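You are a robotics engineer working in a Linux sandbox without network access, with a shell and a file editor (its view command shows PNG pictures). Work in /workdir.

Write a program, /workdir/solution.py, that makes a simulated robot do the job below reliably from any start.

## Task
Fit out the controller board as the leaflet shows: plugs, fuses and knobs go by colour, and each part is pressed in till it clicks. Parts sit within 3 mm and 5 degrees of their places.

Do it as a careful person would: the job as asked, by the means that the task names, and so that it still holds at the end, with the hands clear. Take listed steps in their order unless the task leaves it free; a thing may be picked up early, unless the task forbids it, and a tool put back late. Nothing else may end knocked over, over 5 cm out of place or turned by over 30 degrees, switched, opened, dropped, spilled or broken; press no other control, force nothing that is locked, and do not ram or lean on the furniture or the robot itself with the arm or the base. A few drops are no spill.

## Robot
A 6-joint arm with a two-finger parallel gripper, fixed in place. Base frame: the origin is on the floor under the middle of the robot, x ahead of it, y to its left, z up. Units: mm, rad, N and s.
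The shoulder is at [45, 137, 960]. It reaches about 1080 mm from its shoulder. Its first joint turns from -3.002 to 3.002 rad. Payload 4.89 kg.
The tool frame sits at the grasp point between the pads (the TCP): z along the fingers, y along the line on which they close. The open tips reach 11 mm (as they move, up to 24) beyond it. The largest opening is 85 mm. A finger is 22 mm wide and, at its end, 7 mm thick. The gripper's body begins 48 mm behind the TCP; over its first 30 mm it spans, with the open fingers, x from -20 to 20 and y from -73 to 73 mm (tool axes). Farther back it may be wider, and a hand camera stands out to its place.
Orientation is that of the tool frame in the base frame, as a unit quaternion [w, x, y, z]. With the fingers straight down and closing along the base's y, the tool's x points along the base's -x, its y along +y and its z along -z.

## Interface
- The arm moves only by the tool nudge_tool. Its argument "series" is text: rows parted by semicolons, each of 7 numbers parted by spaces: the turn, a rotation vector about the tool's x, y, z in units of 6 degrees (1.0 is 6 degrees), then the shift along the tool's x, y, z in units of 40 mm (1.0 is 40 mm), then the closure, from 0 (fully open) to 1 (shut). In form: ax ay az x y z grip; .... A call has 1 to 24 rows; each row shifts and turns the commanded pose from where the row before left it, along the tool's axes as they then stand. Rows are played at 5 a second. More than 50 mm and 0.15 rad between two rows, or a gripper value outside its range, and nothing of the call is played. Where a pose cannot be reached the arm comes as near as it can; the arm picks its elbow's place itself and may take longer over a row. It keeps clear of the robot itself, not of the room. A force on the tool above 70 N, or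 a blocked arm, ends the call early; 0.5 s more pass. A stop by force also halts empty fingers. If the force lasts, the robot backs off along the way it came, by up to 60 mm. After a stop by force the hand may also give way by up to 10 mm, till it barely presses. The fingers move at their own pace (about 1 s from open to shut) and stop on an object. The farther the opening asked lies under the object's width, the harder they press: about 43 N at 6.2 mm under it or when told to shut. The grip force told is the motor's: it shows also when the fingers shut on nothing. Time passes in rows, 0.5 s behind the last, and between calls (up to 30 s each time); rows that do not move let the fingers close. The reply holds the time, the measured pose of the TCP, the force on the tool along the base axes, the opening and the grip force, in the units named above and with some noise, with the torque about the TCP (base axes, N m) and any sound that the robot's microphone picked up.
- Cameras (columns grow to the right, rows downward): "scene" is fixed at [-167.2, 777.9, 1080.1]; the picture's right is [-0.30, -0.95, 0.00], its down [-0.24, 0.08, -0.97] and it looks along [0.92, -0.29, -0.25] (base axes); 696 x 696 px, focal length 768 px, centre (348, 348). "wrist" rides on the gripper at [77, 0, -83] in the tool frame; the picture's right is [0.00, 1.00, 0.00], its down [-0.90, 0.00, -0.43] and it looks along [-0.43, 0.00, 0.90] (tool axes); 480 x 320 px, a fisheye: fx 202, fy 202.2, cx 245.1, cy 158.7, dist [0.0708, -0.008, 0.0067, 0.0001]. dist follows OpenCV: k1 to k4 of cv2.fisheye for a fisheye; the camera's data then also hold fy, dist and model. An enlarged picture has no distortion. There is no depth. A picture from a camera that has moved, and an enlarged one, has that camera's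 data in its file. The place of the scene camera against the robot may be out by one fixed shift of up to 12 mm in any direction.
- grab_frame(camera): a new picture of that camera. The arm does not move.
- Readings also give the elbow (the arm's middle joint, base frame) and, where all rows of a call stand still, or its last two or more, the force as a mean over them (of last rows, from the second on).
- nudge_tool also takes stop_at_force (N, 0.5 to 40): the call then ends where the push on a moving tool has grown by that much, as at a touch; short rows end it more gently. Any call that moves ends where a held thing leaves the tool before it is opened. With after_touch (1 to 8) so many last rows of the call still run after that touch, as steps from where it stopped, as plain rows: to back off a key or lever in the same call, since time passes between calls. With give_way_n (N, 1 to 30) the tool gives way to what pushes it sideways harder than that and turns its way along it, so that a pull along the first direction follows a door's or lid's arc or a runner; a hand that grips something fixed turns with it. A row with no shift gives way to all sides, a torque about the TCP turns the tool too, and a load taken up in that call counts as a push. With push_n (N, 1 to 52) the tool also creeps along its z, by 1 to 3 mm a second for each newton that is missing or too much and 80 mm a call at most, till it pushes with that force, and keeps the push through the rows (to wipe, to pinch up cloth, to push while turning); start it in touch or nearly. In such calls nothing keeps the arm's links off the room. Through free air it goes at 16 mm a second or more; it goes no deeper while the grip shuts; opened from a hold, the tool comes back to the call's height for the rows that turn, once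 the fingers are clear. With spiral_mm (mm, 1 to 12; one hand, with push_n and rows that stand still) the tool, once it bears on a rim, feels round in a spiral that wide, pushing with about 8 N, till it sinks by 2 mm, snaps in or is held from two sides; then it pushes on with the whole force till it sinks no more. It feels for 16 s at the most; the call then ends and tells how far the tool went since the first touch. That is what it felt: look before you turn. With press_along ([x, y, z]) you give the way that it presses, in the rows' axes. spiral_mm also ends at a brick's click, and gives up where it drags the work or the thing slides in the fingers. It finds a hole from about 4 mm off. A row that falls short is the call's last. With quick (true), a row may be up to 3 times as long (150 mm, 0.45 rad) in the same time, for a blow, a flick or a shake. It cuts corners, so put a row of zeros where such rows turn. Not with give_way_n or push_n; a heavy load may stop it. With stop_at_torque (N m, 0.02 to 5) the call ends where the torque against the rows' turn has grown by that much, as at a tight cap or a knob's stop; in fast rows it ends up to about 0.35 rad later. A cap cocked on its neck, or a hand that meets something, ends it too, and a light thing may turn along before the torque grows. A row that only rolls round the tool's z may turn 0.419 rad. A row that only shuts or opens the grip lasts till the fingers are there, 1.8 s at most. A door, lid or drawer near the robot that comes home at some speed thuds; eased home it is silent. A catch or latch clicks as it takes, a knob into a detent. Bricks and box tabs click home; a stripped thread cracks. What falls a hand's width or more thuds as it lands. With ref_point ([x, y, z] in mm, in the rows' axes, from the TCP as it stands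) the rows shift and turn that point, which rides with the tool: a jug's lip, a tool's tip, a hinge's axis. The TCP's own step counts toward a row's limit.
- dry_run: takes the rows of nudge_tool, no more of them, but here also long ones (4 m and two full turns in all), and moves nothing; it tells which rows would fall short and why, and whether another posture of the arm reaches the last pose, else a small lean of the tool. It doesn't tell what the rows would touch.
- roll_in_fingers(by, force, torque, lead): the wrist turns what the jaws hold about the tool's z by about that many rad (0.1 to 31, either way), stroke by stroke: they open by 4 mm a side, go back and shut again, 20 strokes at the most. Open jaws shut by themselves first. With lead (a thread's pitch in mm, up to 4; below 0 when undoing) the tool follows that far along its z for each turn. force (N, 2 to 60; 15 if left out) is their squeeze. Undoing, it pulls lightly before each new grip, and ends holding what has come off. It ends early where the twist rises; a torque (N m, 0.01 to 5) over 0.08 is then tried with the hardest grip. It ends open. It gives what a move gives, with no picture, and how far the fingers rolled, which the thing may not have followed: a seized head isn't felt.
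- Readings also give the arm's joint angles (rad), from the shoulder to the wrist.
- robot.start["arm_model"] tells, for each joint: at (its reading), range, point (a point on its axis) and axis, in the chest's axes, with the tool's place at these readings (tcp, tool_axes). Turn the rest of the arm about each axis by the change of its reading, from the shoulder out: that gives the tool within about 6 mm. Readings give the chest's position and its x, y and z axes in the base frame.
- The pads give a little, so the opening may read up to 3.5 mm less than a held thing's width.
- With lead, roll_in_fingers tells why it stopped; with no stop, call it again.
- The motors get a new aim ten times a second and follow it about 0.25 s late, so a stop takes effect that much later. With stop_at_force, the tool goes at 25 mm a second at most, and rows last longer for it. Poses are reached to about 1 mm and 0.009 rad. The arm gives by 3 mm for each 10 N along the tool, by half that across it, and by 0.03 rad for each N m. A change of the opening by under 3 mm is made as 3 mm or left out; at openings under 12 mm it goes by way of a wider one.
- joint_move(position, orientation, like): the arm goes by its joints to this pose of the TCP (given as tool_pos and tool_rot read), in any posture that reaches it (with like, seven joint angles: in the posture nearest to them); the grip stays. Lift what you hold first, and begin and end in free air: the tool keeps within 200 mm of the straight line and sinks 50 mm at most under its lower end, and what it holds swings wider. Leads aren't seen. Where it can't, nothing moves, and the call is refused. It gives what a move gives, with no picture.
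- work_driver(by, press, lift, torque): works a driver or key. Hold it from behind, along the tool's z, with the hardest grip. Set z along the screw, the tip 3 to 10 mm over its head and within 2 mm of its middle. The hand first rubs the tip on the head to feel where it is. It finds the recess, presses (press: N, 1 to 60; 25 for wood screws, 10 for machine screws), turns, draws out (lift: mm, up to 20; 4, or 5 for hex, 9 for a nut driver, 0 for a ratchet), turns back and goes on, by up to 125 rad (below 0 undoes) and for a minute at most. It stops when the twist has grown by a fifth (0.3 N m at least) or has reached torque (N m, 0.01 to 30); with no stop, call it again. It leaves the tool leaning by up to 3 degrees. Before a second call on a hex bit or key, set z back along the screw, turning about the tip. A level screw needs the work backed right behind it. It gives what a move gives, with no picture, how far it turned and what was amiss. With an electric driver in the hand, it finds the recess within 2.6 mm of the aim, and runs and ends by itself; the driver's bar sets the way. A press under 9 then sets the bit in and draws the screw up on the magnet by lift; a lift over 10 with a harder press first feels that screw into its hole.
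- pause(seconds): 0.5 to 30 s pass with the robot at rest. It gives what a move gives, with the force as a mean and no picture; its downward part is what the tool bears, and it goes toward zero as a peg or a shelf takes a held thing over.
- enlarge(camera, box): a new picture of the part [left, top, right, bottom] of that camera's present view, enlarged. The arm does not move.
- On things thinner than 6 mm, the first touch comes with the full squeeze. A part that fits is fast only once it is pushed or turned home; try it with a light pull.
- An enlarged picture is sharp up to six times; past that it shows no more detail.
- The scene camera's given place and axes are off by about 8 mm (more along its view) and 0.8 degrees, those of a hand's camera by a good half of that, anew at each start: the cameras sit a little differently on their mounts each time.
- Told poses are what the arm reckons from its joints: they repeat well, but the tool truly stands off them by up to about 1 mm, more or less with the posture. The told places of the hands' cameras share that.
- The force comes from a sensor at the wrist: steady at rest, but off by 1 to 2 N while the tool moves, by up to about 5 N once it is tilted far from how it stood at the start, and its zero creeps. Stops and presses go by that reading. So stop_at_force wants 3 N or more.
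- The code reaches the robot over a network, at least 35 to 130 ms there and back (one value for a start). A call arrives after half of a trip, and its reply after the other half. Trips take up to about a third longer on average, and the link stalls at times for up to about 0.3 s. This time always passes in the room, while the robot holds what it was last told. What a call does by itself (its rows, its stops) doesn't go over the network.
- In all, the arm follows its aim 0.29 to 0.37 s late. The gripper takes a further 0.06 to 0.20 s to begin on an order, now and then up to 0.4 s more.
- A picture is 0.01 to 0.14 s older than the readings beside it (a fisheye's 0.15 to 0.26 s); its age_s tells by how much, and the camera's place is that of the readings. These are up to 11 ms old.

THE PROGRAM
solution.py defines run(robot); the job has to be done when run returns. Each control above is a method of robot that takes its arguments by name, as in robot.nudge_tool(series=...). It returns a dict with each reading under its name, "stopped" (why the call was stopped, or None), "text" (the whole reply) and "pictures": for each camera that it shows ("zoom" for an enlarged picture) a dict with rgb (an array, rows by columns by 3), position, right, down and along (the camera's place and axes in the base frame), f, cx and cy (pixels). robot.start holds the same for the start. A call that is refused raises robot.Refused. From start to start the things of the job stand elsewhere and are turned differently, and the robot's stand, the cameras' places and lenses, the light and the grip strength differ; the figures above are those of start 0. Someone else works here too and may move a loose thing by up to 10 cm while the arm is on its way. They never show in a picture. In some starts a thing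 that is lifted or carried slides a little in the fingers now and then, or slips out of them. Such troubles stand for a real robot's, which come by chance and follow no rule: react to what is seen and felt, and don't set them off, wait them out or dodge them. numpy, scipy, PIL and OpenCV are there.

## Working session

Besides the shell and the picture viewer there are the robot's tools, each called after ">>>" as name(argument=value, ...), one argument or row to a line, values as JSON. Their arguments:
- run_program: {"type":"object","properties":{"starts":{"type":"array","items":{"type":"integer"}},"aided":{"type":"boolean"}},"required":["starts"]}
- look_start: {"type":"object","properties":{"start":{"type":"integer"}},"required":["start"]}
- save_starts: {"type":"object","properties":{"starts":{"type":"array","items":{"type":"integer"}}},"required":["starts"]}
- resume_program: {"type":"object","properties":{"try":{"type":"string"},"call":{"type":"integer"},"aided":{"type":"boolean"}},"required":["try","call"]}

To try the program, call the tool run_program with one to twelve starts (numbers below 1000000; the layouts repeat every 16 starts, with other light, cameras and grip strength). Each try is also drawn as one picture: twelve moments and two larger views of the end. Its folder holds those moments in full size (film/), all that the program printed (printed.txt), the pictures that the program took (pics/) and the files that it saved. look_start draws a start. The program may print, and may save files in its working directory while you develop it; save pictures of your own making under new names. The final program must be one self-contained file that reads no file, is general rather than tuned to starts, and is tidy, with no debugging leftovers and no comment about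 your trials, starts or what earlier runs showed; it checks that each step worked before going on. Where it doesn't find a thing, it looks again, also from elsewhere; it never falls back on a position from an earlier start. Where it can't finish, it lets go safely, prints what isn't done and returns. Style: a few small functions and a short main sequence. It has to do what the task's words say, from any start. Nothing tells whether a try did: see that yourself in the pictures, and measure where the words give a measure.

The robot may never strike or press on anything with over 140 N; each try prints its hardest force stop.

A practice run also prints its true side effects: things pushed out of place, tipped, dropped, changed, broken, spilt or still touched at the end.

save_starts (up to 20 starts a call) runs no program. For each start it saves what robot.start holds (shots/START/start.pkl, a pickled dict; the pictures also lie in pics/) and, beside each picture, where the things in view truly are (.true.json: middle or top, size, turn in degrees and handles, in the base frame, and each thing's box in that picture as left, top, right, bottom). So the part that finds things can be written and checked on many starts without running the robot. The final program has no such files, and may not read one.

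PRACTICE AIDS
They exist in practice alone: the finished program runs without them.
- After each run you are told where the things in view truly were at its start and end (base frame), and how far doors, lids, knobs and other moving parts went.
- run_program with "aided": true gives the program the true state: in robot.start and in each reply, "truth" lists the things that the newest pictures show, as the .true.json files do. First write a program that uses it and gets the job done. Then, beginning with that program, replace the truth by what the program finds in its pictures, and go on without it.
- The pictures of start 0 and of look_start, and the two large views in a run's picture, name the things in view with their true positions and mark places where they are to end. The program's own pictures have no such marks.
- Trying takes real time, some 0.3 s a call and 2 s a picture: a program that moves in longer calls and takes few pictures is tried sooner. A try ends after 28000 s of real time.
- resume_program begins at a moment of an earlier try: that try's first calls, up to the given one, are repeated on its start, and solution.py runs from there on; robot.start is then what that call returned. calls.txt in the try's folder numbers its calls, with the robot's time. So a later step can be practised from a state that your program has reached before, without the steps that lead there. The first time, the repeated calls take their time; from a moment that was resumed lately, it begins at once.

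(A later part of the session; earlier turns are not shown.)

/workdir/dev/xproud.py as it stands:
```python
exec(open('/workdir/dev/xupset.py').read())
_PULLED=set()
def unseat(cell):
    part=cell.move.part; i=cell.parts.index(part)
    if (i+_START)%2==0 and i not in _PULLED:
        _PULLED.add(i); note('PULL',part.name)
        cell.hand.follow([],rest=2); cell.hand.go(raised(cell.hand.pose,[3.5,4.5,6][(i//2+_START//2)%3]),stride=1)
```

```bash
cd /workdir/dev/src; cat 45_survey.py 50_plan.py
```

```text
# ---------------------------------------------------------------- learning where things are

def green_patches(view):
    """Outlines of the green patches in a picture, the largest first."""
    red, green, blue = cv2.split(view.soft ** 2)
    mask = ((green > 1.25 * red) & (green > 1.1 * blue) & (green > 0.1)).astype(np.uint8)
    mask = cv2.morphologyEx(mask, cv2.MORPH_CLOSE, np.ones((9, 9)))
    outlines = cv2.findContours(mask, cv2.RETR_EXTERNAL, cv2.CHAIN_APPROX_NONE)[0]
    return [outline[:, 0] for outline in sorted(outlines, key=cv2.contourArea, reverse=True)[:3]]


def find_board(hand, aside, height=772):
    """Sets the work frame roughly, from a look down on the green board: first where the scene camera shows green,
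    then round the front of the robot. height is a first guess, which the board's size in the picture corrects.
    Tells whether it has seen the board."""
    hand.frame = np.eye(4)
    scene = View(hand.robot.grab_frame(camera="scene")["pictures"]["scene"])
    greens = [scene.on_level(patch, height).mean(0) for patch in green_patches(scene)]
    for spot in greens + [turn(Z, angle)[:3, 0] * 750 + height * Z for angle in (35, 15, 55, -5)]:
        facing = turn(Z, np.degrees(np.arctan2(spot[1], spot[0])))
        above = shift(*spot) @ facing @ shift(-80, aside, 250) @ DOWN
        if not hand.posture(above)[0] or hand.go(above, rest=3):
            continue
        view = hand.enlarge(spot, 100)
        for patch in green_patches(view):
            middle, sides, angle = cv2.minAreaRect(view.on_level(patch, height)[:, :2].astype(np.float32))
            scale = np.sqrt(214 * 144 / max(np.prod(sides), 1))
            if abs(scale - 1) < 0.25 and abs(max(sides) * scale - 214) < 12:
                eye = view.pose[:3, 3]
                origin = eye + (np.r_[middle, height] - eye) * scale - PCB * Z
                frame = shift(*origin) @ turn(Z, angle + 90 * (sides[0] < sides[1]))
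                hand.frame = frame @ turn(Z, 180 * (frame[:3, 1] @ facing[:3, 0] < 0))
                return True
    return False


def toward(bearing, slant):
    """A direction by its bearing and its slant from the vertical, in degrees."""
    return (turn(Z, bearing) @ turn(Y, slant))[:3, 2]


def calibrate(cell):
    """Finds the board's exact pose and the hand camera's true place on the tool from views all round.
    Tells whether the pictures bear them out; if they do not, nothing is changed."""
    sights = ((-60, -90, 50), (60, -90, 0), (60, -20, 50), (-60, 0, 20),
              (0, 70, 30), (60, 130, 30), (-60, 180, 50), (60, 200, 10))
    views = [cell.look((x, 0, PCB), toward(bearing, slant), 220, 70) for x, bearing, slant in sights]
    cell.cover_fitted(views)

    def board(x):
        return shift(*x[6:9]) @ turn(Z, x[9])

    doubt = (6, 6, 6, 0.01, 0.01, 0.01, 10, 10, 10, 3)  # the camera's shift and turn, then the board's
    frame, error = cell.hand.frame, cell.hand.camera_error
    for slide in (44, 30, 0):
        x, share = fit_edges(BOARD, views, lambda x, view: inv(view.pose @ step(x[:6])) @ board(x),
                             doubt, (8, 8, 6, 4, 3, 3), slide)
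        frame, error = frame @ board(x), error @ step(x[:6])
        for view in views:
            view.pose = inv(board(x)) @ view.pose @ step(x[:6])
        note("calibrate", x[:3], x[3:6] * 1000, share, frame[:3, 3])  # dev
    if share > 0.65:
        cell.hand.frame, cell.hand.camera_error = frame, error
    return share > 0.65


def find_leaflet(views):
    """The pose of the leaflet behind the board."""
    views, fits = [view for view in views if view.pose[1, 3] > 0], []
    for along in range(95, 140, 5):
        def leaflet(x):
            return shift(along + x[0], 119 + x[1], 0) @ turn(Z, x[2]) @ turn(X, -30)

        x, share = fit_edges(LEAFLET, views, lambda x, view: inv(view.pose) @ leaflet(x), (4, 3, 1), (8, 6, 4, 3))
        fits.append((share, leaflet(x)))
    note("leaflet", [(round(float(fit[0]), 2), round(fit[1][0, 3])) for fit in fits])  # dev
    return max(fits, key=lambda fit: fit[0])[1]


def survey(cell, sought):
    """Looks for a part, and for others that are not where they were: first round where it was lost, then all over
    the table, each time from other places."""
    rows = [[(x, y, 10) for x in np.arange(first, last, 116) + 29 * (cell.surveys % 3)] for y, first, last in
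            ((-115, -390, 380), (0, -322, 380), (105, -390, 380), (195, -360, -100))]
    points = [point for i, points in enumerate(rows) for point in points[::(-1) ** i]]
    if sought.lost is not None:
        points = [point for point in points if norm((point - sought.lost)[:2]) < 185]
    side = toward(130 * cell.surveys, 12 * (cell.surveys > 0))
    cell.surveys, sought.lost = cell.surveys + 1, None
    views = [cell.look(point, side, 260, 85) for point in points]
    keep("survey", views, sought)  # dev
    if cell.bare is None:
        cell.bare, cell.leaflet = views, find_leaflet(views)
    for view in views:
        view.cover(LEAFLET.solids, cell.leaflet)
    cell.cover_fitted(views, sought)
    for part in cell.parts:
        if part.pose is not None and not part.done and gone(part, views):
            part.pose = None
    find(cell.parts, views, cell.bare)
    cell.map()


def gone(part, views):
    """Whether the pictures show that a part is no longer at its pose."""
    views = [view for view in views if view.sees(part.middle)]
    note("still", part.name, len(views), len(views) and sharpen(part, views, part.pose)[1], likeness(part, views, part.pose[None], 1)[0])  # dev
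    if len(views) < 2:
        return False
    return likeness(part, views, part.pose[None], 1)[0] < 50 or sharpen(part, views, part.pose)[1] < 0.3


def inspect(cell, part):
    """Looks at a part from close by for its exact pose; tells whether it is there."""
    spot = part.middle
    foot = np.degrees(np.arctan2(-part.pose[1, 2], -part.pose[0, 2])) if part.pose[2, 2] < 0.9 else 180
    foot += 35 * part.mishaps
    views = [cell.look(spot, toward(foot + bearing, slant)) for bearing, slant in ((120, 30), (240, 30), (0, 45))]
    keep("inspect0", views, part) if part.mishaps else 0  # dev
    cell.cover_fitted(views, part)
    score, T, share = locate(part, views, spot)
    note("inspect", part.name, spot.round(), round(max(score, -999)), round(share, 2), T is not None and unstep(inv(part.pose) @ T))  # dev
    keep("inspect", views, part, T)  # dev
    if score < 150 or share < 0.35:
        part.pose, part.lost = None, spot
        part.misses.append(spot)
        return False
    part.pose = max(T @ part.looks, key=lambda T: (T * part.pose)[:3, :3].sum())
    return True
# ---------------------------------------------------------------- choosing a grip

WIDER, LOOSER = 7, 5  # how much more than its width the fingers open to take a part, and to leave it
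ACROSS, DEEP = np.arange(-24, 25), np.arange(-20, 20)  # the fingertips' places on a part's face


class Move:
    """A part taken with a grip (the tool's pose in its frame) at one pose and left at another."""

    def __init__(self, cost, part, width, grip, start, goal):
        self.cost, self.part, self.width, self.start, self.goal = cost, part, width, start, goal
        self.grip = self.planned = grip

    @property
    def held(self):
        """The part's points in the tool frame."""
        return moved(inv(self.grip), self.part.rough.points)

    @property
    def fits(self):
        """Whether it ends in the part's socket."""
        return norm(self.goal[:3, 3] - self.part.seat[:3, 3]) < 5


def face(shape, axis):
    """The width across an axis, and points on what the pads can meet there, with their weights."""
    lowest, rows = (shape.middles - shape.halves)[:, axis].min(), []
    for solid in shape.solids:
        if (solid.middle - solid.half)[axis] < lowest + 0.4:
            half = solid.half * (np.arange(3) != axis)
            if solid.round:
                half[:2] = np.minimum(half[:2], 2.5)
            points = solid.middle + list(product(*(spaced(-h, h, 1) for h in half)))
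            points[:, axis] = shape.middle[axis]
            rows.append(np.c_[points, np.full(len(points), max(1, 4 / max(1, round(2 * np.sort(half)[1]))))])
    return round(shape.size[axis]), np.concatenate(rows)[:, :3], np.concatenate(rows)[:, 3]


def pad_places(part, frame, width, points, weights):
    """Grips in a given orientation, and the cost of their holding little of the part."""
    across, _, deep = moved(inv(frame), points).T
    between = np.clip((11 - abs(across - ACROSS[:, None])) / 1.2, 0, 1)
    areas = weights * between @ np.clip((DEEP - deep[:, None]) / 1.2, 0, 1)
    across, deep = np.meshgrid(ACROSS, DEEP, indexing="ij")
    bite = cv2.distanceTransform((areas > 1).astype(np.uint8), cv2.DIST_L2, 5) + np.where(areas > 1, 0, -9)
    fine = (areas > 8) & (bite > 1.5) & (deep - moved(inv(frame), part.rough.points)[:, 2].min() < 36)
    fine &= (areas < 70) | ((across % 2 == 0) & (deep % 2 == 0))
    grips = frame @ pose(at=np.c_[across[fine], 0 * across[fine], deep[fine] - tip(width)])
    return grips, 2 * np.exp(-areas[fine] / 10) + 5 / areas[fine] + 10 * np.exp(-bite[fine])


def upward(T):
    """The steepest way up that runs along the pads."""
    up = Z - T[:3, 1] * T[2, 1]
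    return up / norm(up)


def finger_cost(relief, poses, widths, rises=(0,)):
    """The cost of the fingers coming near things at these poses, and on the way up from them."""
    up = upward(poses[0]) @ poses[0, :3, :3]
    points = np.concatenate([fingers(width).points + rise * up for width in widths for rise in rises])
    heights = points @ poses[0, 2, :3]
    gaps = relief.gaps(poses, points[heights < heights.min() + 32])
    return np.where(gaps[:, 0] > 0.4, np.exp(-gaps.clip(0) / 0.8) @ (0.8, 0.5, 0.15, 0.02), np.inf)


def finger_costs(cell, poses, costs, grips, widths, rises):
    """A table of costs, by the part's pose and by grip. Only the four cheapest poses are gone into."""
    table = np.full((len(poses), len(grips)), np.inf)
    for i in np.argsort(costs)[:4]:
        if np.isfinite(costs[i]) and len(grips):
            table[i] = costs[i] + finger_cost(cell.relief, poses[i] @ grips, widths, rises)
    return table


def posture_cost(cell, poses, width, spare=True):
    """The cost of leaning and rolling the tool; infinite where arm or hand have no room."""
    usable = (poses[..., 2, 2] < -0.35) & (abs(poses[..., 2, 1]) < 0.75)
    if usable.any():
        usable[usable] = cell.room(poses[usable], width + WIDER, spare)
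    lean, roll = np.arccos(-poses[..., 2, 2].clip(-1, 1)), cell.hand.posture(poses)[1]
    return np.where(usable, 0.1 * lean ** 2 + 0.01 * roll ** 2, np.inf)


def moves(cell, part, start, goals, stride, seated):
    """The best move for each orientation of the fingers on the part, from a pose to one of the goals."""
    starts = start[None]
    if part.kind is knob:
        starts = start @ turn(Z, np.degrees(np.arctan2(-start[2, 0], start[2, 1])) + np.arange(0, 360, 30))
    swings = (turn(Y, np.arange(-180, 180, stride))[:, None] @ turn(Z, (0, 180))).reshape(-1, 4, 4)
    for axis in (0, 2) if part.kind is knob else (0, 1, 2):
        width, points, weights = face(part.shape, axis)
        frames = shift(*points.mean(0)) @ (turn(Z, 90), np.eye(4), turn(X, 90))[axis] @ DOWN @ swings
        tools = frames[:, None] @ shift(0, 0, -tip(width) - 4)
        takes, leaves = (posture_cost(cell, poses @ tools, width) for poses in (starts, goals))
        eyes = goals @ frames[:, None] @ (0.6, 0, -0.8, 0)
        leaves += 1.5 * np.maximum(0, 0.6 - eyes[..., 2]) * seated  # the camera sees a socket best from above
        for frame, take, leave in compress(zip(frames, takes, leaves), np.isfinite(takes.min(1) + leaves.min(1))):
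            grips, costs = pad_places(part, frame, width, points, weights)
            take = finger_costs(cell, starts, take, grips, (width, width + WIDER), (0, 10))
            fine = np.isfinite(take.min(0))
            grips, costs, take = grips[fine], costs[fine], take[:, fine]
            leave = finger_costs(cell, goals, leave, grips, (width, width + LOOSER), (0,))
            costs = costs + take.min(0) + leave.min(0) + 0.3 * (axis == 2)
            if np.isfinite(costs).any():
                i = costs.argmin()
                yield Move(costs[i], part, width, grips[i], starts[take[:, i].argmin()], goals[leave[:, i].argmin()])


def plan(cell, part, start, goal, stride=5):
    """The best move of a part to a goal that the arm can make, or None. After mishaps, other moves get a chance."""
    options = moves(cell, part, start, raised(goal, 1) @ part.spins, stride, goal is part.seat)
    for move in sorted(options, key=lambda move: move.cost + RANDOM.uniform(0, 0.25 * part.mishaps))[:20]:
        ends = np.array([move.start, move.goal]) @ move.grip
        if cell.room(ends, move.width + WIDER).all() and cell.route(*ends, move.width, move.held) is not None:
            return move
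    return None


def free_spots(cell, near, radius):
    """Level places with room round them, rather away from the table's edge."""
    grid = np.stack(np.meshgrid(np.arange(-330, 301, 2.0), np.arange(-196, 91, 2.0), 0), -1)[:, :, 0]
    grid[..., 2] = cell.relief.under(grid)[..., 1]
    level = (cv2.morphologyEx(grid[..., 2], cv2.MORPH_GRADIENT, np.ones((3, 3))) < 0.5) & (grid[..., 2] < MAT + 1)
    room = 2 * cv2.distanceTransform(np.pad(level, 1).astype(np.uint8), cv2.DIST_L2, 3)[1:-1, 1:-1]
    grid, worth = grid.reshape(-1, 3), np.minimum(room, radius).ravel()
    worth -= (norm(grid - near, axis=1) + norm(grid - (0, -100, 0), axis=1)) / 60 + (-100 - grid[:, 1]).clip(0) / 6
    for _ in range(3):
        spot = grid[worth.argmax()]
        worth[norm(grid - spot, axis=1) < 100] = -np.inf
        yield spot


def rests(cell, part, near, *more):
    """Poses in which a part can be laid aside: the ways in which it lies firmly, and more."""
    upright, flat, edgewise = np.eye(4), turn(X, 90), turn(X, 90) @ turn(Z, 90)
    lies = {fuse: [flat], card: [flat], knob: [upright, flat], transformer: [upright, flat]}
    lies = [*lies.get(part.kind, [flat, upright, edgewise]), *more]
    places = free_spots(cell, near, norm(part.shape.size) / 2 + 10)
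    for spot, lie, yaw in product(places, lies, (0, -60, 60, -120, 120, 180)):
        T = turn(Z, yaw) @ lie @ shift(*-part.shape.middle)
        yield shift(*spot - moved(T, part.rough.points)[:, 2].min() * Z) @ T


def next_move(cell, part):
    """The move to a part's seat; or, where that is awkward, to a place from which it is easier; or None."""
    fair = (1.9 if part.kind is fuse else 1.0) + 0.3 * part.shifts
    cell.map(part)
    best = plan(cell, part, part.pose, part.seat)
    cost = best.cost if best else 20
    for rest in takewhile(lambda _: cost > fair, rests(cell, part, part.middle)):
        first = plan(cell, part, part.pose, rest, 15)
        if first and first.cost < cost:
            second = plan(cell, part, rest, part.seat)
            both = max(first.cost, second.cost if second else 10) + 0.2
            if both < cost:
                best, cost = first, both
    return best


def open_goals(cell, move, goals):
    """Those of the goals at which a held part can be left, the easiest first."""
    poses = goals @ move.grip
    costs = posture_cost(cell, poses, move.width, False)
    for i in np.flatnonzero(np.isfinite(costs)):
        costs[i] += finger_cost(cell.relief, raised(poses[i], 2)[None], (move.width, move.width + LOOSER))[0]
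    return goals[np.argsort(costs)[:np.isfinite(costs).sum()]]


def pushers(cell, points, heading, way):
    """Poses of the shut fingers from which they can push a part's points along a way, with their cost."""
    tips = fingers(0).points
    for roll, aside in product((0, 90, 180, 270), (-10, -5, 0, 5, 10)):
        T = heading @ shift(0, aside, 0) @ turn(Z, roll) @ DOWN
        back, front = moved(inv(heading), points), moved(inv(heading) @ T, tips[tips[:, 2] > tip(0) - 15])
        back = back[abs(back[:, 1] - aside) < np.ptp(front[:, 1]) / 2]
        if len(back):
            T = shift(*heading[:3, 0] * (back[:, 0].min() - front[:, 0].max() - 2)) @ T
            T = raised(T, 0.7 - cell.relief.gaps(way @ T, tips)[:, 1].min())
            bite = heading[2, 3] + back[:, 2].max() - T[2, 3] + tip(0)
            if bite > 1.5 and cell.room(way[[0, -1]] @ T, 0).all():
                yield 2 / bite + 0.02 * abs(aside), T


def shoves(cell, part):
    """Ways to push a part into more room, the best first: the tool's first pose and its travel."""
    points, found = moved(part.pose, part.rough.points), []
    ring = part.middle + np.concatenate([turn(Z, np.arange(0, 360, 10))[:, :3, 0] * r for r in (12, 18, 24, 30)])
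    for angle, length in product(range(0, 360, 15), (12, 24, 36, 60)):
        heading = shift(*part.middle) @ turn(Z, angle)
        way = pose(at=np.outer(np.arange(0, length + 1, 2), heading[:3, 0]))
        gaps, (x, y, _) = cell.relief.gaps(way, points)[:, 0], part.middle + way[-1, :3, 3]
        if gaps.min() >= min(gaps[0], 0) - 1.5 and x < 350 and y > -175:
            crowding = (cell.relief.under(moved(way[-1], ring))[:, 0] - points[:, 2].min() - 1).clip(0, 3).mean()
            crowding += (y > 60) * ((y - 60) / 60 + max(x + 130, 0) / 100)  # the leaflet cramps the hand
            found += [(crowding + cost + RANDOM.uniform(0, 0.1 * part.mishaps), T, way[-1])
                      for cost, T in pushers(cell, points, heading, way)]
    return [entry[1:] for entry in sorted(found, key=lambda entry: entry[0])]
```

```bash
cd /workdir/dev/src; cat 60_act.py 90_run.py; cat ../xupset.py
```

```text
# ---------------------------------------------------------------- taking, fitting and leaving

HOVER = 21  # the height over its seat at which a part is looked at
SLIDES = pose(at=[(x, 0, z) for x in np.arange(-10, 11, 2.5) for z in np.arange(-7.5, 13, 2.5)])  # along the pads


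def holds(hand, move):
    """Whether the opening is that of the part."""
    return -3.5 < hand.width - move.width < 1.5


def feel(hand, near, goal, stride, force):
    """Goes to a pose by way of one near it, slowly, and stops at a touch."""
    if not hand.go(near, stride=2 * stride, stop_at_force=force + 1):
        hand.go(goal, stride=stride, stop_at_force=force)


def take(cell, move):
    """Grips a part, after a last look to see that it is still there."""
    hand, part = cell.hand, move.part
    hand.open_to(move.width + WIDER)
    up = upward(move.start @ move.grip)
    cell.travel([shift(*28 * up) @ move.start @ move.grip])
    view = cell.picture(part.middle, 45)
    seen, share = sharpen(part, [view], move.start, (0.7, 0.7, 0.7, 0.02, 0.02, 0.02))
    note("before", round(share, 2), moved(seen, part.shape.middle) - part.middle)  # dev
    keep("before", [view], part, seen)  # dev
    if share < 0.3:
        raise Trouble("the part has moved")
    goal = seen @ move.grip
    feel(hand, shift(*12 * up) @ goal, raised(goal, -0.5), 2.5, 5)
    if norm(hand.pose[:3, 3] - goal[:3, 3]) > 2.5:
        part.lost = part.middle
        raise Trouble("something is in the fingers' way")
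    hand.open_to(0)
    note("gripped", hand.width, unstep(inv(goal) @ hand.pose))  # dev
    if not holds(hand, move):
        raise Trouble("the grip missed")
    move.grip = move.grip @ step(unstep(inv(goal) @ hand.pose) * (1, 0, 1, 0, 1, 0))
    cell.move, part.pose = move, None


def lift(hand):
    stopped = hand.go(shift(*16 * upward(hand.pose)) @ hand.pose, stride=6, rest=0)
    if stopped:
        raise Trouble(stopped)


def see_grip(cell, wary):
    """Corrects the grip by a picture of the held part. Gives the picture, and how far the part has slid."""
    hand, move = cell.hand, cell.move
    part, expected = move.part, hand.pose @ inv(move.grip)
    view = cell.picture(moved(expected, part.shape.middle) - 8 * Z, 55)
    seen, share = sharpen(part, [view], expected, (1, 1, 1, 0.008, 0.008, 0.008))
    shares = [share]  # dev
    if wary or share < 0.5:
        fits = [sharpen(part, [view], T, (1, 1, 1, 0.025, 0.025, 0.025)) for T in hand.pose @ SLIDES @ inv(move.grip)]
        scores = likeness(part, [view], np.array([seen, *(T for T, _ in fits)]), 0.3)
        fits = [(seen, share), *compress(fits, scores[1:] >= scores[0])]
        best = max(fits, key=lambda fit: fit[1] - 0.015 * norm((fit[0] - expected)[:, 3]))
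        shares.append(best[1])  # dev
        if best[1] > max(share + 0.1, 0.65):
            seen, share = best
    note("in hand", [round(float(s), 2) for s in shares], unstep(inv(expected) @ seen) * (1, 1, 1, 57, 57, 57))  # dev
    keep("hand", [view], part, seen)  # dev
    if share < 0.35 or not holds(hand, move):
        raise Trouble("the part does not sit in the fingers as it should")
    move.grip = inv(seen) @ hand.pose
    view.cover(part.shape.solids, seen)
    return view, norm((seen - expected)[:, 3])


def board_offset(cell, part, view):
    """How far off the board shows round a part's seat, and the share of its outline that is borne out."""
    cell.cover_fitted([view])
    near = BOARD.with_edges(norm(BOARD.points - part.seat[:3, 3], axis=1) < 48)
    return fit_edges(near, [view], lambda x, view: inv(view.pose) @ shift(*x), (1, 1, 0.4))


def see_seat(cell, view):
    """Moves the work frame half way to where the board shows under the held part; gives the rest of the way."""
    x, share = board_offset(cell, cell.move.part, view)
    note("board", round(share, 2), x)  # dev
    keep("board", [view], None, shift(*x))  # dev
    if share < 0.3:
        cell.astray = True
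        raise Trouble("the board is not where it was")
    cell.hand.frame = cell.hand.frame @ shift(*x[:2] / 2, 0)
    return shift(*x[:2] / 2, x[2])


def see_height(cell, part):
    """How far a part in its socket stands over its seat, by a picture from the side."""
    view = cell.look(part.middle, toward(-90, 55))
    keep("height", [view], part, part.seat)  # dev
    starts = [raised(part.seat, height) for height in range(5)]
    fits = [sharpen(part, [view], T, (0.5, 0.5, 0.5, 0.01, 0.01, 0.01)) for T in starts]
    seen, share = max(fits, key=lambda fit: fit[1])
    view.cover(part.shape.solids, seen)
    off = (seen - part.seat)[:3, 3] - board_offset(cell, part, view)[0]
    note("height", part.name, round(share, 2), off, label(cell, part))  # dev
    sight = view.pose[:3, 3] - part.middle
    return off[2] - sight[2] * (off[:2] @ sight[:2]) / (sight[:2] @ sight[:2])


def hover(cell, goals, height=HOVER):
    """Brings the held part over the first of the goals that the arm can get to."""
    move = cell.move
    move.goal = goals[cell.travel(raised(goal, height) @ move.grip for goal in goals)]


def push(hand, depth, force):
    """Presses straight down, far enough to make up for the arm's give. A hand that is stopped in the middle of a
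    click goes back to where it was stopped and can draw the part out again, so it then presses once more."""
    for _ in range(3):
        clicks = hand.clicks
        stopped = hand.go(raised(hand.pose, -depth - 0.55 * force), stride=1.6, stop_at_force=force)
        if not stopped or hand.clicks == clicks:
            return
        depth, force = 2, min(force + 3, 40)


def press_in(cell, seat, force):
    """Lowers the held part till it bears, and presses it if it has found its way in. Tells whether it clicked."""
    hand, entry = cell.hand, cell.move.part.entry
    goal, clicks = seat @ cell.move.grip, hand.clicks
    above, below = raised(goal, 13), raised(goal, -3)

    def height():
        return hand.pose[2, 3] - goal[2, 3]

    hand.follow([*hand.way(hand.pose, above, stride=2), *hand.way(above, below, stride=1.2)], stop_at_force=4)
    note("touch", hand.pose[:3, 3] - goal[:3, 3])  # dev
    if entry < height() < entry + 4 and hand.width > 3:  # feel round for the way in, bearing lightly
        low = raised(goal, height() - 2.5)
        hand.follow([*(shift(*turn(Z, 45 * i)[:3, 0] * (0.8 + 0.04 * i)) @ low for i in range(17)), low])
        hand.go(below, stride=1.2, stop_at_force=4)
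        note("felt", hand.pose[:3, 3] - goal[:3, 3])  # dev
    if height() < entry and hand.width > 3:
        push(hand, height(), force)
        note("pressed", hand.pose[:3, 3] - goal[:3, 3], hand.clicks - clicks)  # dev
    return hand.clicks > clicks


def insert(cell):
    """Fits the held part into its socket, looking and trying again where it does not go in."""
    hand, move = cell.hand, cell.move
    part, seats = move.part, raised(move.part.seat, 1) @ move.part.spins
    hover(cell, [move.goal])
    for attempt, aside in enumerate((0, 0, 1.5, -1.5)):
        view, slid = see_grip(cell, attempt > (part.kind is transformer))
        if slid > 3:
            hover(cell, open_goals(cell, move, seats))
            view, slid = see_grip(cell, False)
        seat = see_seat(cell, view) @ raised(move.goal, -1)
        sight = (view.pose - seat)[:2, 3]  # one picture tells least along its line of sight
        if press_in(cell, shift(*aside * sight / norm(sight), 0) @ seat, min(part.force + 3 * attempt, 40)):
            return
        if hand.go(raised(seat, HOVER + 1) @ move.grip, stride=5) or hand.width < 3:
            raise Trouble("the part was lost over its socket")
        if part.kind is transformer:  # its pins cannot be seen from above, and fit only one way round
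            move.grip = turn(Z, 90) @ move.grip
            hover(cell, open_goals(cell, move, seats))
    raise Trouble("the part does not go in")


def press_on_top(cell, part):
    """Presses a part that stands in its socket home with the shut fingertips."""
    hand, top = cell.hand, part.rough.points[:, 2].max()
    poses = raised(part.seat, top + tip(0) + 6) @ turn(Z, (90, 270, 0, 180)) @ DOWN
    hand.open_to(0)
    cell.travel(raised(T, 12) for T in poses[cell.room(poses, 0)])
    hand.go(raised(hand.pose, -24), stride=2.5, stop_at_force=4)
    push(hand, 2, min(part.force + 8, 40))
    note("top", hand.pose[2, 3] - tip(0) - top - part.seat[2, 3], hand.reading.get("heard"))  # dev
    let_go(cell)


def set_down(cell, goals):
    """Lowers the held part onto the table."""
    hand, move = cell.hand, cell.move
    hover(cell, goals, 26)
    feel(hand, raised(move.goal, 5) @ move.grip, raised(move.goal, -4) @ move.grip, 1.5, 3)
    move.part.pose = hand.pose @ inv(move.grip)
    move.part.shifts += 1


def shove(cell, part):
    """Pushes a part to where the fingers have more room round it."""
    hand, options = cell.hand, shoves(cell, part)[:20]
    hand.open_to(0)
    start, travel = options[cell.travel(raised(T, 35) for T, _ in options)]
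    note("shove", start[:3, 3], travel[:3, 3])  # dev
    if not hand.go(start, stride=2.5, stop_at_force=4):
        hand.go(travel @ start, stride=2.5, stop_at_force=5)
        part.pose = shift(*(hand.pose - start)[:2, 3], 0) @ part.pose
    let_go(cell)


def let_go(cell):
    """Opens the fingers a little and draws them out upward."""
    hand = cell.hand
    if cell.move or (hand.closure == 1 and hand.width > 1):
        hand.open_to(max(hand.width, cell.move.width if cell.move else 0) + LOOSER)
    cell.move = None
    lowest = moved(hand.pose, fingers(round(hand.width)).points)[:, 2].min()
    if lowest < CARRY:
        hand.go(shift(*min(CARRY - lowest, 30) * upward(hand.pose)) @ hand.pose, stride=8, rest=0)
    cell.map()


def recover(cell):
    """Frees the hand after trouble: a part that it still holds is laid aside."""
    hand, move = cell.hand, cell.move
    if move and hand.width > 3:
        move.grip = move.planned
        places = rests(cell, move.part, hand.pose[:3, 3], pose(move.start[:3, :3]))
        goals = np.array([raised(place, 1) @ look for place in places for look in move.part.looks])
        try:
            set_down(cell, [*open_goals(cell, move, goals)[:12], move.start])
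        except Trouble:
            note("TROUBLE aside")  # dev
            if hand.width > 3:
                hand.go(raised(hand.pose, -100), stride=4, stop_at_force=4)
    if move and move.part.pose is None:
        move.part.lost = hand.pose[:3, 3]
    let_go(cell)
# ---------------------------------------------------------------- the job

def orient(cell):
    """Finds the board, or finds it again."""
    hand, old = cell.hand, cell.hand.frame
    for aside in (0, 40, -40, 80, -80):
        if find_board(hand, aside) and calibrate(cell):
            if cell.surveys:
                cell.leaflet = inv(hand.frame) @ old @ cell.leaflet
            cell.astray = False
            cell.map()
            return
    raise Unsafe("the board was not found")


def confirm(cell, part):
    """Counts a part as done if it shows no higher than its seat."""
    part.pose = part.seat
    cell.map()
    height = see_height(cell, part)
    part.pose, part.done = raised(part.seat, height), height < 0.9


def advance(cell, part):
    """Takes the next step with a part: finds it, fits it, or makes that easier."""
    upset(cell, part)  # dev
    if cell.astray:
        orient(cell)
    if part.pose is None or part.lost is not None or not inspect(cell, part):
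        survey(cell, part)
    elif part.sunk:
        press_on_top(cell, part)
        part.pose, part.done = part.seat, True
        see_height(cell, part)  # dev
    else:
        handle(cell, part)


def handle(cell, part):
    """Fits a loose part, or brings it to where it can be gripped better."""
    move = next_move(cell, part)
    note("move", part.name, move and (round(float(move.cost), 2), bool(move.fits), move.width, move.goal[:3, 3].round(), [round(np.degrees(np.arccos(-(T @ move.grip)[2, 2]))) for T in (move.start, move.goal)], round(float((move.goal @ move.grip)[2, 0]), 1)))  # dev
    if move is None or (move.cost > 2.3 and part.mishaps % 2):  # no grip, or a poor one that has just failed
        part.mishaps += 1
        shove(cell, part)
        return
    take(cell, move)
    lift(cell.hand)
    meddle(cell)  # dev
    if move.fits:
        insert(cell)
        unseat(cell)  # dev
        let_go(cell)
        confirm(cell, part)
    else:
        set_down(cell, [move.goal])
        let_go(cell)


def fit(cell, part):
    """Goes on with a part until it is in, or cannot be found, or will not go."""
    unseen = 0
    for _ in range(24):
        if part.done or unseen > 4:
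            return
        try:
            advance(cell, part)
        except (Trouble, cell.hand.robot.Refused) as trouble:
            print(f"{part.name}: {trouble}")
            note("TROUBLE", part.name, trouble)  # dev
            part.mishaps += 1
            recover(cell)
        if cell.hand.knocks > 2:
            raise Unsafe("the hand keeps running into something")
        unseen = unseen + 1 if part.pose is None else 0


def run(robot):
    cell = Cell(robot)
    CELL.append(cell)  # dev
    try:
        for part in 2 * cell.parts:  # a part that would not go gets a second turn at the end
            fit(cell, part)
    except Unsafe as reason:
        print(f"Stopped: {reason}.")
    cell.hand.go(raised(cell.hand.pose, 80))
    left = [part.name for part in cell.parts if not part.done]
    print("Not fitted: " + ", ".join(left) if left else "All parts are fitted.")
    print(cell.hand.reading["time_s"], time.process_time(), [part.mishaps for part in cell.parts], cell.surveys)  # dev
exec(open('/workdir/dev/lab.py').read())
_START=int(os.getcwd().split('start')[-1]); _DID=set()
def upset(cell, part):
    i=cell.parts.index(part)
    P={4:shift(4,-3,0)@turn(Z,1),10:shift(-35,20,0)@turn(Z,6),15:shift(30,-25,0)@turn(Z,-5)}.get(i)
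    if _START>=900 and P is not None and i not in _DID:
        _DID.add(i); note('UPSET',i,cell.hand.frame[:3,3])
        cell.hand.frame=cell.hand.frame@P; cell.leaflet=inv(P)@cell.leaflet; cell.astray=True
```

```bash
cd /workdir; echo "exec(open('/workdir/dev/xproud.py').read())" > solution.py
```

```text
(no output)
```

>>> run_program(
  starts=[228,229,230,231,902,905],
  aided=true,
)

```text
start 228: the program ran to its end; ended at 1560 s after 726 calls; force stops 0; side effects: none; picture: runs/024_start228/film.png
truly, at the start (base frame, mm): green terminal plug middle [489.0, 742.0, 757.0], turned 1.0 degrees; orange terminal plug middle [450.0, 678.0, 763.0], turned -126.0 degrees; blue terminal plug middle [453.0, 625.0, 768.0], turned -45.0 degrees; grey terminal plug middle [528.0, 676.0, 757.0], turned -150.0 degrees; white relay middle [333.0, 628.0, 767.0], turned -21.0 degrees; white relay middle [281.0, 584.0, 764.0], turned 130.0 degrees; white relay middle [398.0, 649.0, 764.0], turned -160.0 degrees; red fuse middle [365.0, 561.0, 759.0], turned 147.0 degrees; blue fuse middle [384.0, 518.0, 767.0], turned -45.0 degrees; yellow fuse middle [306.0, 596.0, 767.0], turned -45.0 degrees; plug-in transformer middle [651.0, 342.0, 770.0], turned -19.0 degrees; purple driver card middle [802.0, 277.0, 763.0], turned 136.0 degrees; purple driver card middle [447.0, 369.0, 757.0], turned 174.0 degrees; red knob middle [650.0, 202.0, 764.0], turned 39.0 degrees; white knob middle [609.0, 275.0, 764.0], turned 38.0 degrees; blue knob middle [660.0, 273.0, 764.0], turned 100.0 degrees
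truly, at the end (base frame, mm): green terminal plug middle [528.0, 542.0, 784.0], turned 135.0 degrees; orange terminal plug middle [560.0, 509.0, 784.0], turned 135.0 degrees; blue terminal plug middle [596.0, 474.0, 784.0], turned -45.0 degrees; grey terminal plug middle [634.0, 436.0, 784.0], turned 135.0 degrees; white relay middle [541.0, 459.0, 787.0], turned 135.0 degrees; white relay middle [491.0, 510.0, 787.0], turned -45.0 degrees; white relay middle [516.0, 484.0, 787.0], turned 135.0 degrees; red fuse middle [451.0, 476.0, 783.0], turned -45.0 degrees; blue fuse middle [474.0, 453.0, 783.0], turned 135.0 degrees; yellow fuse middle [496.0, 430.0, 783.0], turned 135.0 degrees; plug-in transformer middle [569.0, 432.0, 787.0], turned -45.0 degrees; purple driver card middle [620.0, 408.0, 792.0], turned 135.0 degrees; purple driver card middle [595.0, 382.0, 792.0], turned 136.0 degrees; red knob middle [521.0, 402.0, 786.0], turned 5.0 degrees; white knob middle [547.0, 377.0, 786.0], turned 33.0 degrees; blue knob middle [572.0, 352.0, 786.0], turned 45.0 degrees
All parts are fitted.
1560.0 168.186446368 [0, 0, 0, 0, 0, 0, 0, 0, 0, 0, 0, 0, 0, 0, 0, 0] 1

start 229: the program ran to its end; ended at 1638 s after 741 calls; force stops 0; side effects: none; picture: runs/024_start229/film.png
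truly, at the start (base frame, mm): green terminal plug middle [489.0, 793.0, 757.0], turned 162.0 degrees; orange terminal plug middle [607.0, 767.0, 757.0], turned -67.0 degrees; blue terminal plug middle [559.0, 660.0, 768.0], turned -45.0 degrees; grey terminal plug middle [608.0, 677.0, 761.0], turned 147.0 degrees; white relay middle [488.0, 649.0, 767.0], turned 18.0 degrees; white relay middle [569.0, 400.0, 761.0], turned 87.0 degrees; white relay middle [478.0, 691.0, 766.0], turned 152.0 degrees; red fuse middle [441.0, 615.0, 759.0], turned 102.0 degrees; blue fuse middle [467.0, 568.0, 759.0], turned 56.0 degrees; yellow fuse middle [350.0, 640.0, 757.0], turned -153.0 degrees; plug-in transformer middle [801.0, 181.0, 767.0], turned -45.0 degrees; purple driver card middle [885.0, 245.0, 761.0], turned 4.0 degrees; purple driver card middle [816.0, 431.0, 765.0], turned -128.0 degrees; red knob middle [838.0, 269.0, 764.0], turned 163.0 degrees; white knob middle [776.0, 292.0, 764.0], turned 66.0 degrees; blue knob middle [750.0, 221.0, 760.0], turned -30.0 degrees
truly, at the end (base frame, mm): green terminal plug middle [634.0, 577.0, 784.0], turned 135.0 degrees; orange terminal plug middle [667.0, 545.0, 784.0], turned 135.0 degrees; blue terminal plug middle [702.0, 509.0, 784.0], turned -45.0 degrees; grey terminal plug middle [741.0, 471.0, 784.0], turned 135.0 degrees; white relay middle [648.0, 494.0, 787.0], turned 135.0 degrees; white relay middle [597.0, 545.0, 787.0], turned 135.0 degrees; white relay middle [622.0, 520.0, 787.0], turned 135.0 degrees; red fuse middle [557.0, 511.0, 783.0], turned 135.0 degrees; blue fuse middle [580.0, 489.0, 783.0], turned -45.0 degrees; yellow fuse middle [602.0, 466.0, 783.0], turned 136.0 degrees;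 plug-in transformer middle [675.0, 467.0, 787.0], turned -45.0 degrees; purple driver card middle [701.0, 418.0, 792.0], turned 135.0 degrees; purple driver card middle [726.0, 443.0, 792.0], turned 136.0 degrees; red knob middle [628.0, 438.0, 786.0], turned 159.0 degrees; white knob middle [653.0, 412.0, 786.0], turned 30.0 degrees; blue knob middle [679.0, 387.0, 786.0], turned -153.0 degrees
All parts are fitted.
1638.2 158.692800021 [0, 0, 0, 0, 0, 0, 0, 0, 0, 0, 0, 0, 0, 0, 0, 0] 2

start 230: the program ran to its end; ended at 1950 s after 886 calls; force stops 0; side effects: none; picture: runs/024_start230/film.png
truly, at the start (base frame, mm): green terminal plug middle [452.0, 906.0, 757.0], turned 60.0 degrees; orange terminal plug middle [477.0, 863.0, 757.0], turned -143.0 degrees; blue terminal plug middle [488.0, 731.0, 768.0], turned -45.0 degrees; grey terminal plug middle [545.0, 735.0, 762.0], turned 120.0 degrees; white relay middle [306.0, 662.0, 761.0], turned 160.0 degrees; white relay middle [457.0, 667.0, 767.0], turned 116.0 degrees; white relay middle [345.0, 621.0, 758.0], turned -116.0 degrees; red fuse middle [380.0, 663.0, 767.0], turned -45.0 degrees; blue fuse middle [401.0, 598.0, 759.0], turned -164.0 degrees; yellow fuse middle [296.0, 749.0, 753.0], turned 8.0 degrees; plug-in transformer middle [744.0, 465.0, 773.0], turned 150.0 degrees; purple driver card middle [737.0, 347.0, 763.0], turned 150.0 degrees; purple driver card middle [814.0, 352.0, 763.0], turned 134.0 degrees; red knob middle [755.0, 296.0, 764.0], turned -48.0 degrees; white knob middle [621.0, 351.0, 760.0], turned -25.0 degrees; blue knob middle [701.0, 397.0, 764.0], turned -82.0 degrees
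truly, at the end (base frame, mm): green terminal plug middle [564.0, 648.0, 784.0], turned 135.0 degrees; orange terminal plug middle [597.0, 614.0, 784.0], turned 134.0 degrees; blue terminal plug middle [632.0, 579.0, 784.0], turned -45.0 degrees; grey terminal plug middle [670.0, 540.0, 784.0], turned 135.0 degrees; white relay middle [527.0, 616.0, 787.0], turned 134.0 degrees; white relay middle [577.0, 565.0, 787.0], turned 133.0 degrees; white relay middle [552.0, 590.0, 787.0], turned 134.0 degrees; red fuse middle [487.0, 582.0, 783.0], turned 134.0 degrees; blue fuse middle [509.0, 560.0, 783.0], turned 136.0 degrees; yellow fuse middle [532.0, 536.0, 783.0], turned 135.0 degrees; plug-in transformer middle [604.0, 537.0, 787.0], turned 135.0 degrees; purple driver card middle [629.0, 487.0, 793.0], turned 134.0 degrees; purple driver card middle [655.0, 512.0, 792.0], turned 135.0 degrees; red knob middle [557.0, 508.0, 786.0], turned -56.0 degrees; white knob middle [582.0, 482.0, 786.0], turned 180.0 degrees; blue knob middle [607.0, 457.0, 786.0], turned -116.0 degrees
white relay: stopped in row 15: the held thing left the tool; the commanded pose is now the measured one
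red fuse: stopped in row 8: the held thing left the tool; the commanded pose is now the measured one
blue knob: stopped in row 5: the held thing left the tool; the commanded pose is now the measured one
All parts are fitted.
1950.1 227.024490559 [0, 0, 0, 0, 0, 1, 0, 0, 0, 0, 3, 0, 0, 0, 0, 1] 5

start 231: the program ran to its end; ended at 1444 s after 637 calls; force stops 0; side effects: none; picture: runs/024_start231/film.png
truly, at the start (base frame, mm): green terminal plug middle [537.0, 672.0, 763.0], turned -33.0 degrees; orange terminal plug middle [598.0, 621.0, 768.0], turned -45.0 degrees; blue terminal plug middle [678.0, 618.0, 757.0], turned -102.0 degrees; grey terminal plug middle [660.0, 559.0, 768.0], turned -45.0 degrees; white relay middle [608.0, 372.0, 762.0], turned 114.0 degrees; white relay middle [570.0, 527.0, 767.0], turned -152.0 degrees; white relay middle [730.0, 573.0, 758.0], turned -25.0 degrees; red fuse middle [528.0, 467.0, 759.0], turned 177.0 degrees; blue fuse middle [560.0, 411.0, 753.0], turned 125.0 degrees; yellow fuse middle [423.0, 590.0, 753.0], turned 52.0 degrees; plug-in transformer middle [920.0, 323.0, 772.0], turned 39.0 degrees; purple driver card middle [963.0, 205.0, 763.0], turned 33.0 degrees; purple driver card middle [1014.0, 229.0, 760.0], turned -28.0 degrees; red knob middle [898.0, 154.0, 764.0], turned -81.0 degrees; white knob middle [751.0, 221.0, 758.0], turned 34.0 degrees; blue knob middle [869.0, 241.0, 764.0], turned -140.0 degrees
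truly, at the end (base frame, mm): green terminal plug middle [706.0, 506.0, 784.0], turned 135.0 degrees; orange terminal plug middle [738.0, 474.0, 784.0], turned -45.0 degrees; blue terminal plug middle [774.0, 439.0, 784.0], turned 135.0 degrees; grey terminal plug middle [812.0, 400.0, 784.0], turned -45.0 degrees; white relay middle [668.0, 475.0, 787.0], turned 135.0 degrees; white relay middle [694.0, 449.0, 787.0], turned 136.0 degrees; white relay middle [719.0, 424.0, 787.0], turned 135.0 degrees; red fuse middle [629.0, 440.0, 783.0], turned 135.0 degrees; blue fuse middle [651.0, 418.0, 783.0], turned 135.0 degrees; yellow fuse middle [674.0, 395.0, 783.0], turned 136.0 degrees; plug-in transformer middle [747.0, 396.0, 787.0], turned -45.0 degrees; purple driver card middle [798.0, 372.0, 792.0], turned 135.0 degrees; purple driver card middle [773.0, 347.0, 792.0], turned 135.0 degrees; red knob middle [699.0, 367.0, 786.0], turned -125.0 degrees; white knob middle [725.0, 342.0, 786.0], turned -12.0 degrees; blue knob middle [750.0, 316.0, 786.0], turned -131.0 degrees
All parts are fitted.
1444.3 139.03190267 [0, 0, 0, 0, 0, 0, 0, 0, 0, 0, 0, 0, 0, 0, 0, 0] 1

start 902: the program ran to its end; ended at 1892 s after 853 calls; force stops 0; side effects: none; picture: runs/024_start902/film.png
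truly, at the start (base frame, mm): green terminal plug middle [452.0, 906.0, 757.0], turned 60.0 degrees; orange terminal plug middle [477.0, 863.0, 757.0], turned -143.0 degrees; blue terminal plug middle [488.0, 731.0, 768.0], turned -45.0 degrees; grey terminal plug middle [545.0, 735.0, 762.0], turned 120.0 degrees; white relay middle [306.0, 662.0, 761.0], turned 160.0 degrees; white relay middle [457.0, 667.0, 767.0], turned 116.0 degrees; white relay middle [345.0, 621.0, 758.0], turned -116.0 degrees; red fuse middle [380.0, 663.0, 767.0], turned -45.0 degrees; blue fuse middle [401.0, 598.0, 759.0], turned -164.0 degrees; yellow fuse middle [296.0, 749.0, 753.0], turned 8.0 degrees; plug-in transformer middle [744.0, 465.0, 773.0], turned 150.0 degrees; purple driver card middle [737.0, 347.0, 763.0], turned 150.0 degrees; purple driver card middle [814.0, 352.0, 763.0], turned 134.0 degrees; red knob middle [755.0, 296.0, 764.0], turned -48.0 degrees; white knob middle [621.0, 351.0, 760.0], turned -25.0 degrees; blue knob middle [701.0, 397.0, 764.0], turned -82.0 degrees
truly, at the end (base frame, mm): green terminal plug middle [563.0, 648.0, 784.0], turned 135.0 degrees; orange terminal plug middle [596.0, 616.0, 784.0], turned 136.0 degrees; blue terminal plug middle [631.0, 580.0, 784.0], turned -45.0 degrees; grey terminal plug middle [670.0, 542.0, 784.0], turned 135.0 degrees; white relay middle [552.0, 591.0, 787.0], turned 134.0 degrees; white relay middle [577.0, 565.0, 787.0], turned 135.0 degrees; white relay middle [526.0, 616.0, 787.0], turned 135.0 degrees; red fuse middle [486.0, 583.0, 783.0], turned 135.0 degrees; blue fuse middle [509.0, 560.0, 783.0], turned 135.0 degrees; yellow fuse middle [532.0, 537.0, 783.0], turned 135.0 degrees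; plug-in transformer middle [605.0, 538.0, 787.0], turned 135.0 degrees; purple driver card middle [655.0, 514.0, 792.0], turned 135.0 degrees; purple driver card middle [630.0, 489.0, 792.0], turned 135.0 degrees; red knob middle [557.0, 509.0, 786.0], turned -33.0 degrees; white knob middle [583.0, 483.0, 786.0], turned 179.0 degrees; blue knob middle [608.0, 458.0, 786.0], turned -131.0 degrees
grey plug: there is no way there
grey plug: the part has moved
copper transformer: the part does not go in
All parts are fitted.
1891.5 176.022603488 [0, 0, 0, 2, 1, 0, 0, 0, 0, 0, 0, 0, 0, 0, 0, 0] 1

start 905: the program ran to its end; ended at 1709 s after 744 calls; force stops 0; side effects: none; picture: runs/024_start905/film.png
truly, at the start (base frame, mm): green terminal plug middle [499.0, 923.0, 757.0], turned -146.0 degrees; orange terminal plug middle [542.0, 820.0, 760.0], turned 73.0 degrees; blue terminal plug middle [590.0, 748.0, 763.0], turned 87.0 degrees; grey terminal plug middle [590.0, 700.0, 768.0], turned -45.0 degrees; white relay middle [485.0, 718.0, 767.0], turned 153.0 degrees; white relay middle [375.0, 727.0, 764.0], turned 8.0 degrees; white relay middle [389.0, 663.0, 763.0], turned -135.0 degrees; red fuse middle [458.0, 708.0, 759.0], turned -48.0 degrees; blue fuse middle [445.0, 596.0, 753.0], turned 26.0 degrees; yellow fuse middle [419.0, 738.0, 759.0], turned 97.0 degrees; plug-in transformer middle [902.0, 322.0, 764.0], turned 63.0 degrees; purple driver card middle [828.0, 502.0, 764.0], turned -58.0 degrees; purple driver card middle [745.0, 360.0, 763.0], turned -179.0 degrees; red knob middle [827.0, 349.0, 764.0], turned -143.0 degrees; white knob middle [667.0, 369.0, 760.0], turned -51.0 degrees; blue knob middle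 [712.0, 325.0, 758.0], turned -172.0 degrees
truly, at the end (base frame, mm): green terminal plug middle [634.0, 648.0, 784.0], turned 135.0 degrees; orange terminal plug middle [667.0, 615.0, 784.0], turned 135.0 degrees; blue terminal plug middle [702.0, 580.0, 784.0], turned 135.0 degrees; grey terminal plug middle [741.0, 542.0, 784.0], turned -44.0 degrees; white relay middle [648.0, 565.0, 787.0], turned 135.0 degrees; white relay middle [622.0, 591.0, 787.0], turned 135.0 degrees; white relay middle [597.0, 616.0, 787.0], turned 135.0 degrees; red fuse middle [557.0, 582.0, 783.0], turned 135.0 degrees; blue fuse middle [580.0, 560.0, 783.0], turned 137.0 degrees; yellow fuse middle [603.0, 537.0, 783.0], turned 135.0 degrees; plug-in transformer middle [675.0, 538.0, 787.0], turned 135.0 degrees; purple driver card middle [701.0, 489.0, 793.0], turned 135.0 degrees; purple driver card middle [726.0, 514.0, 792.0], turned 136.0 degrees; red knob middle [628.0, 509.0, 786.0], turned -150.0 degrees; white knob middle [653.0, 483.0, 786.0], turned -92.0 degrees; blue knob middle [679.0, 458.0, 786.0], turned 129.0 degrees
All parts are fitted.
1709.3 178.460512315 [0, 0, 0, 0, 0, 0, 0, 0, 0, 0, 0, 0, 0, 0, 0, 0] 1
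```

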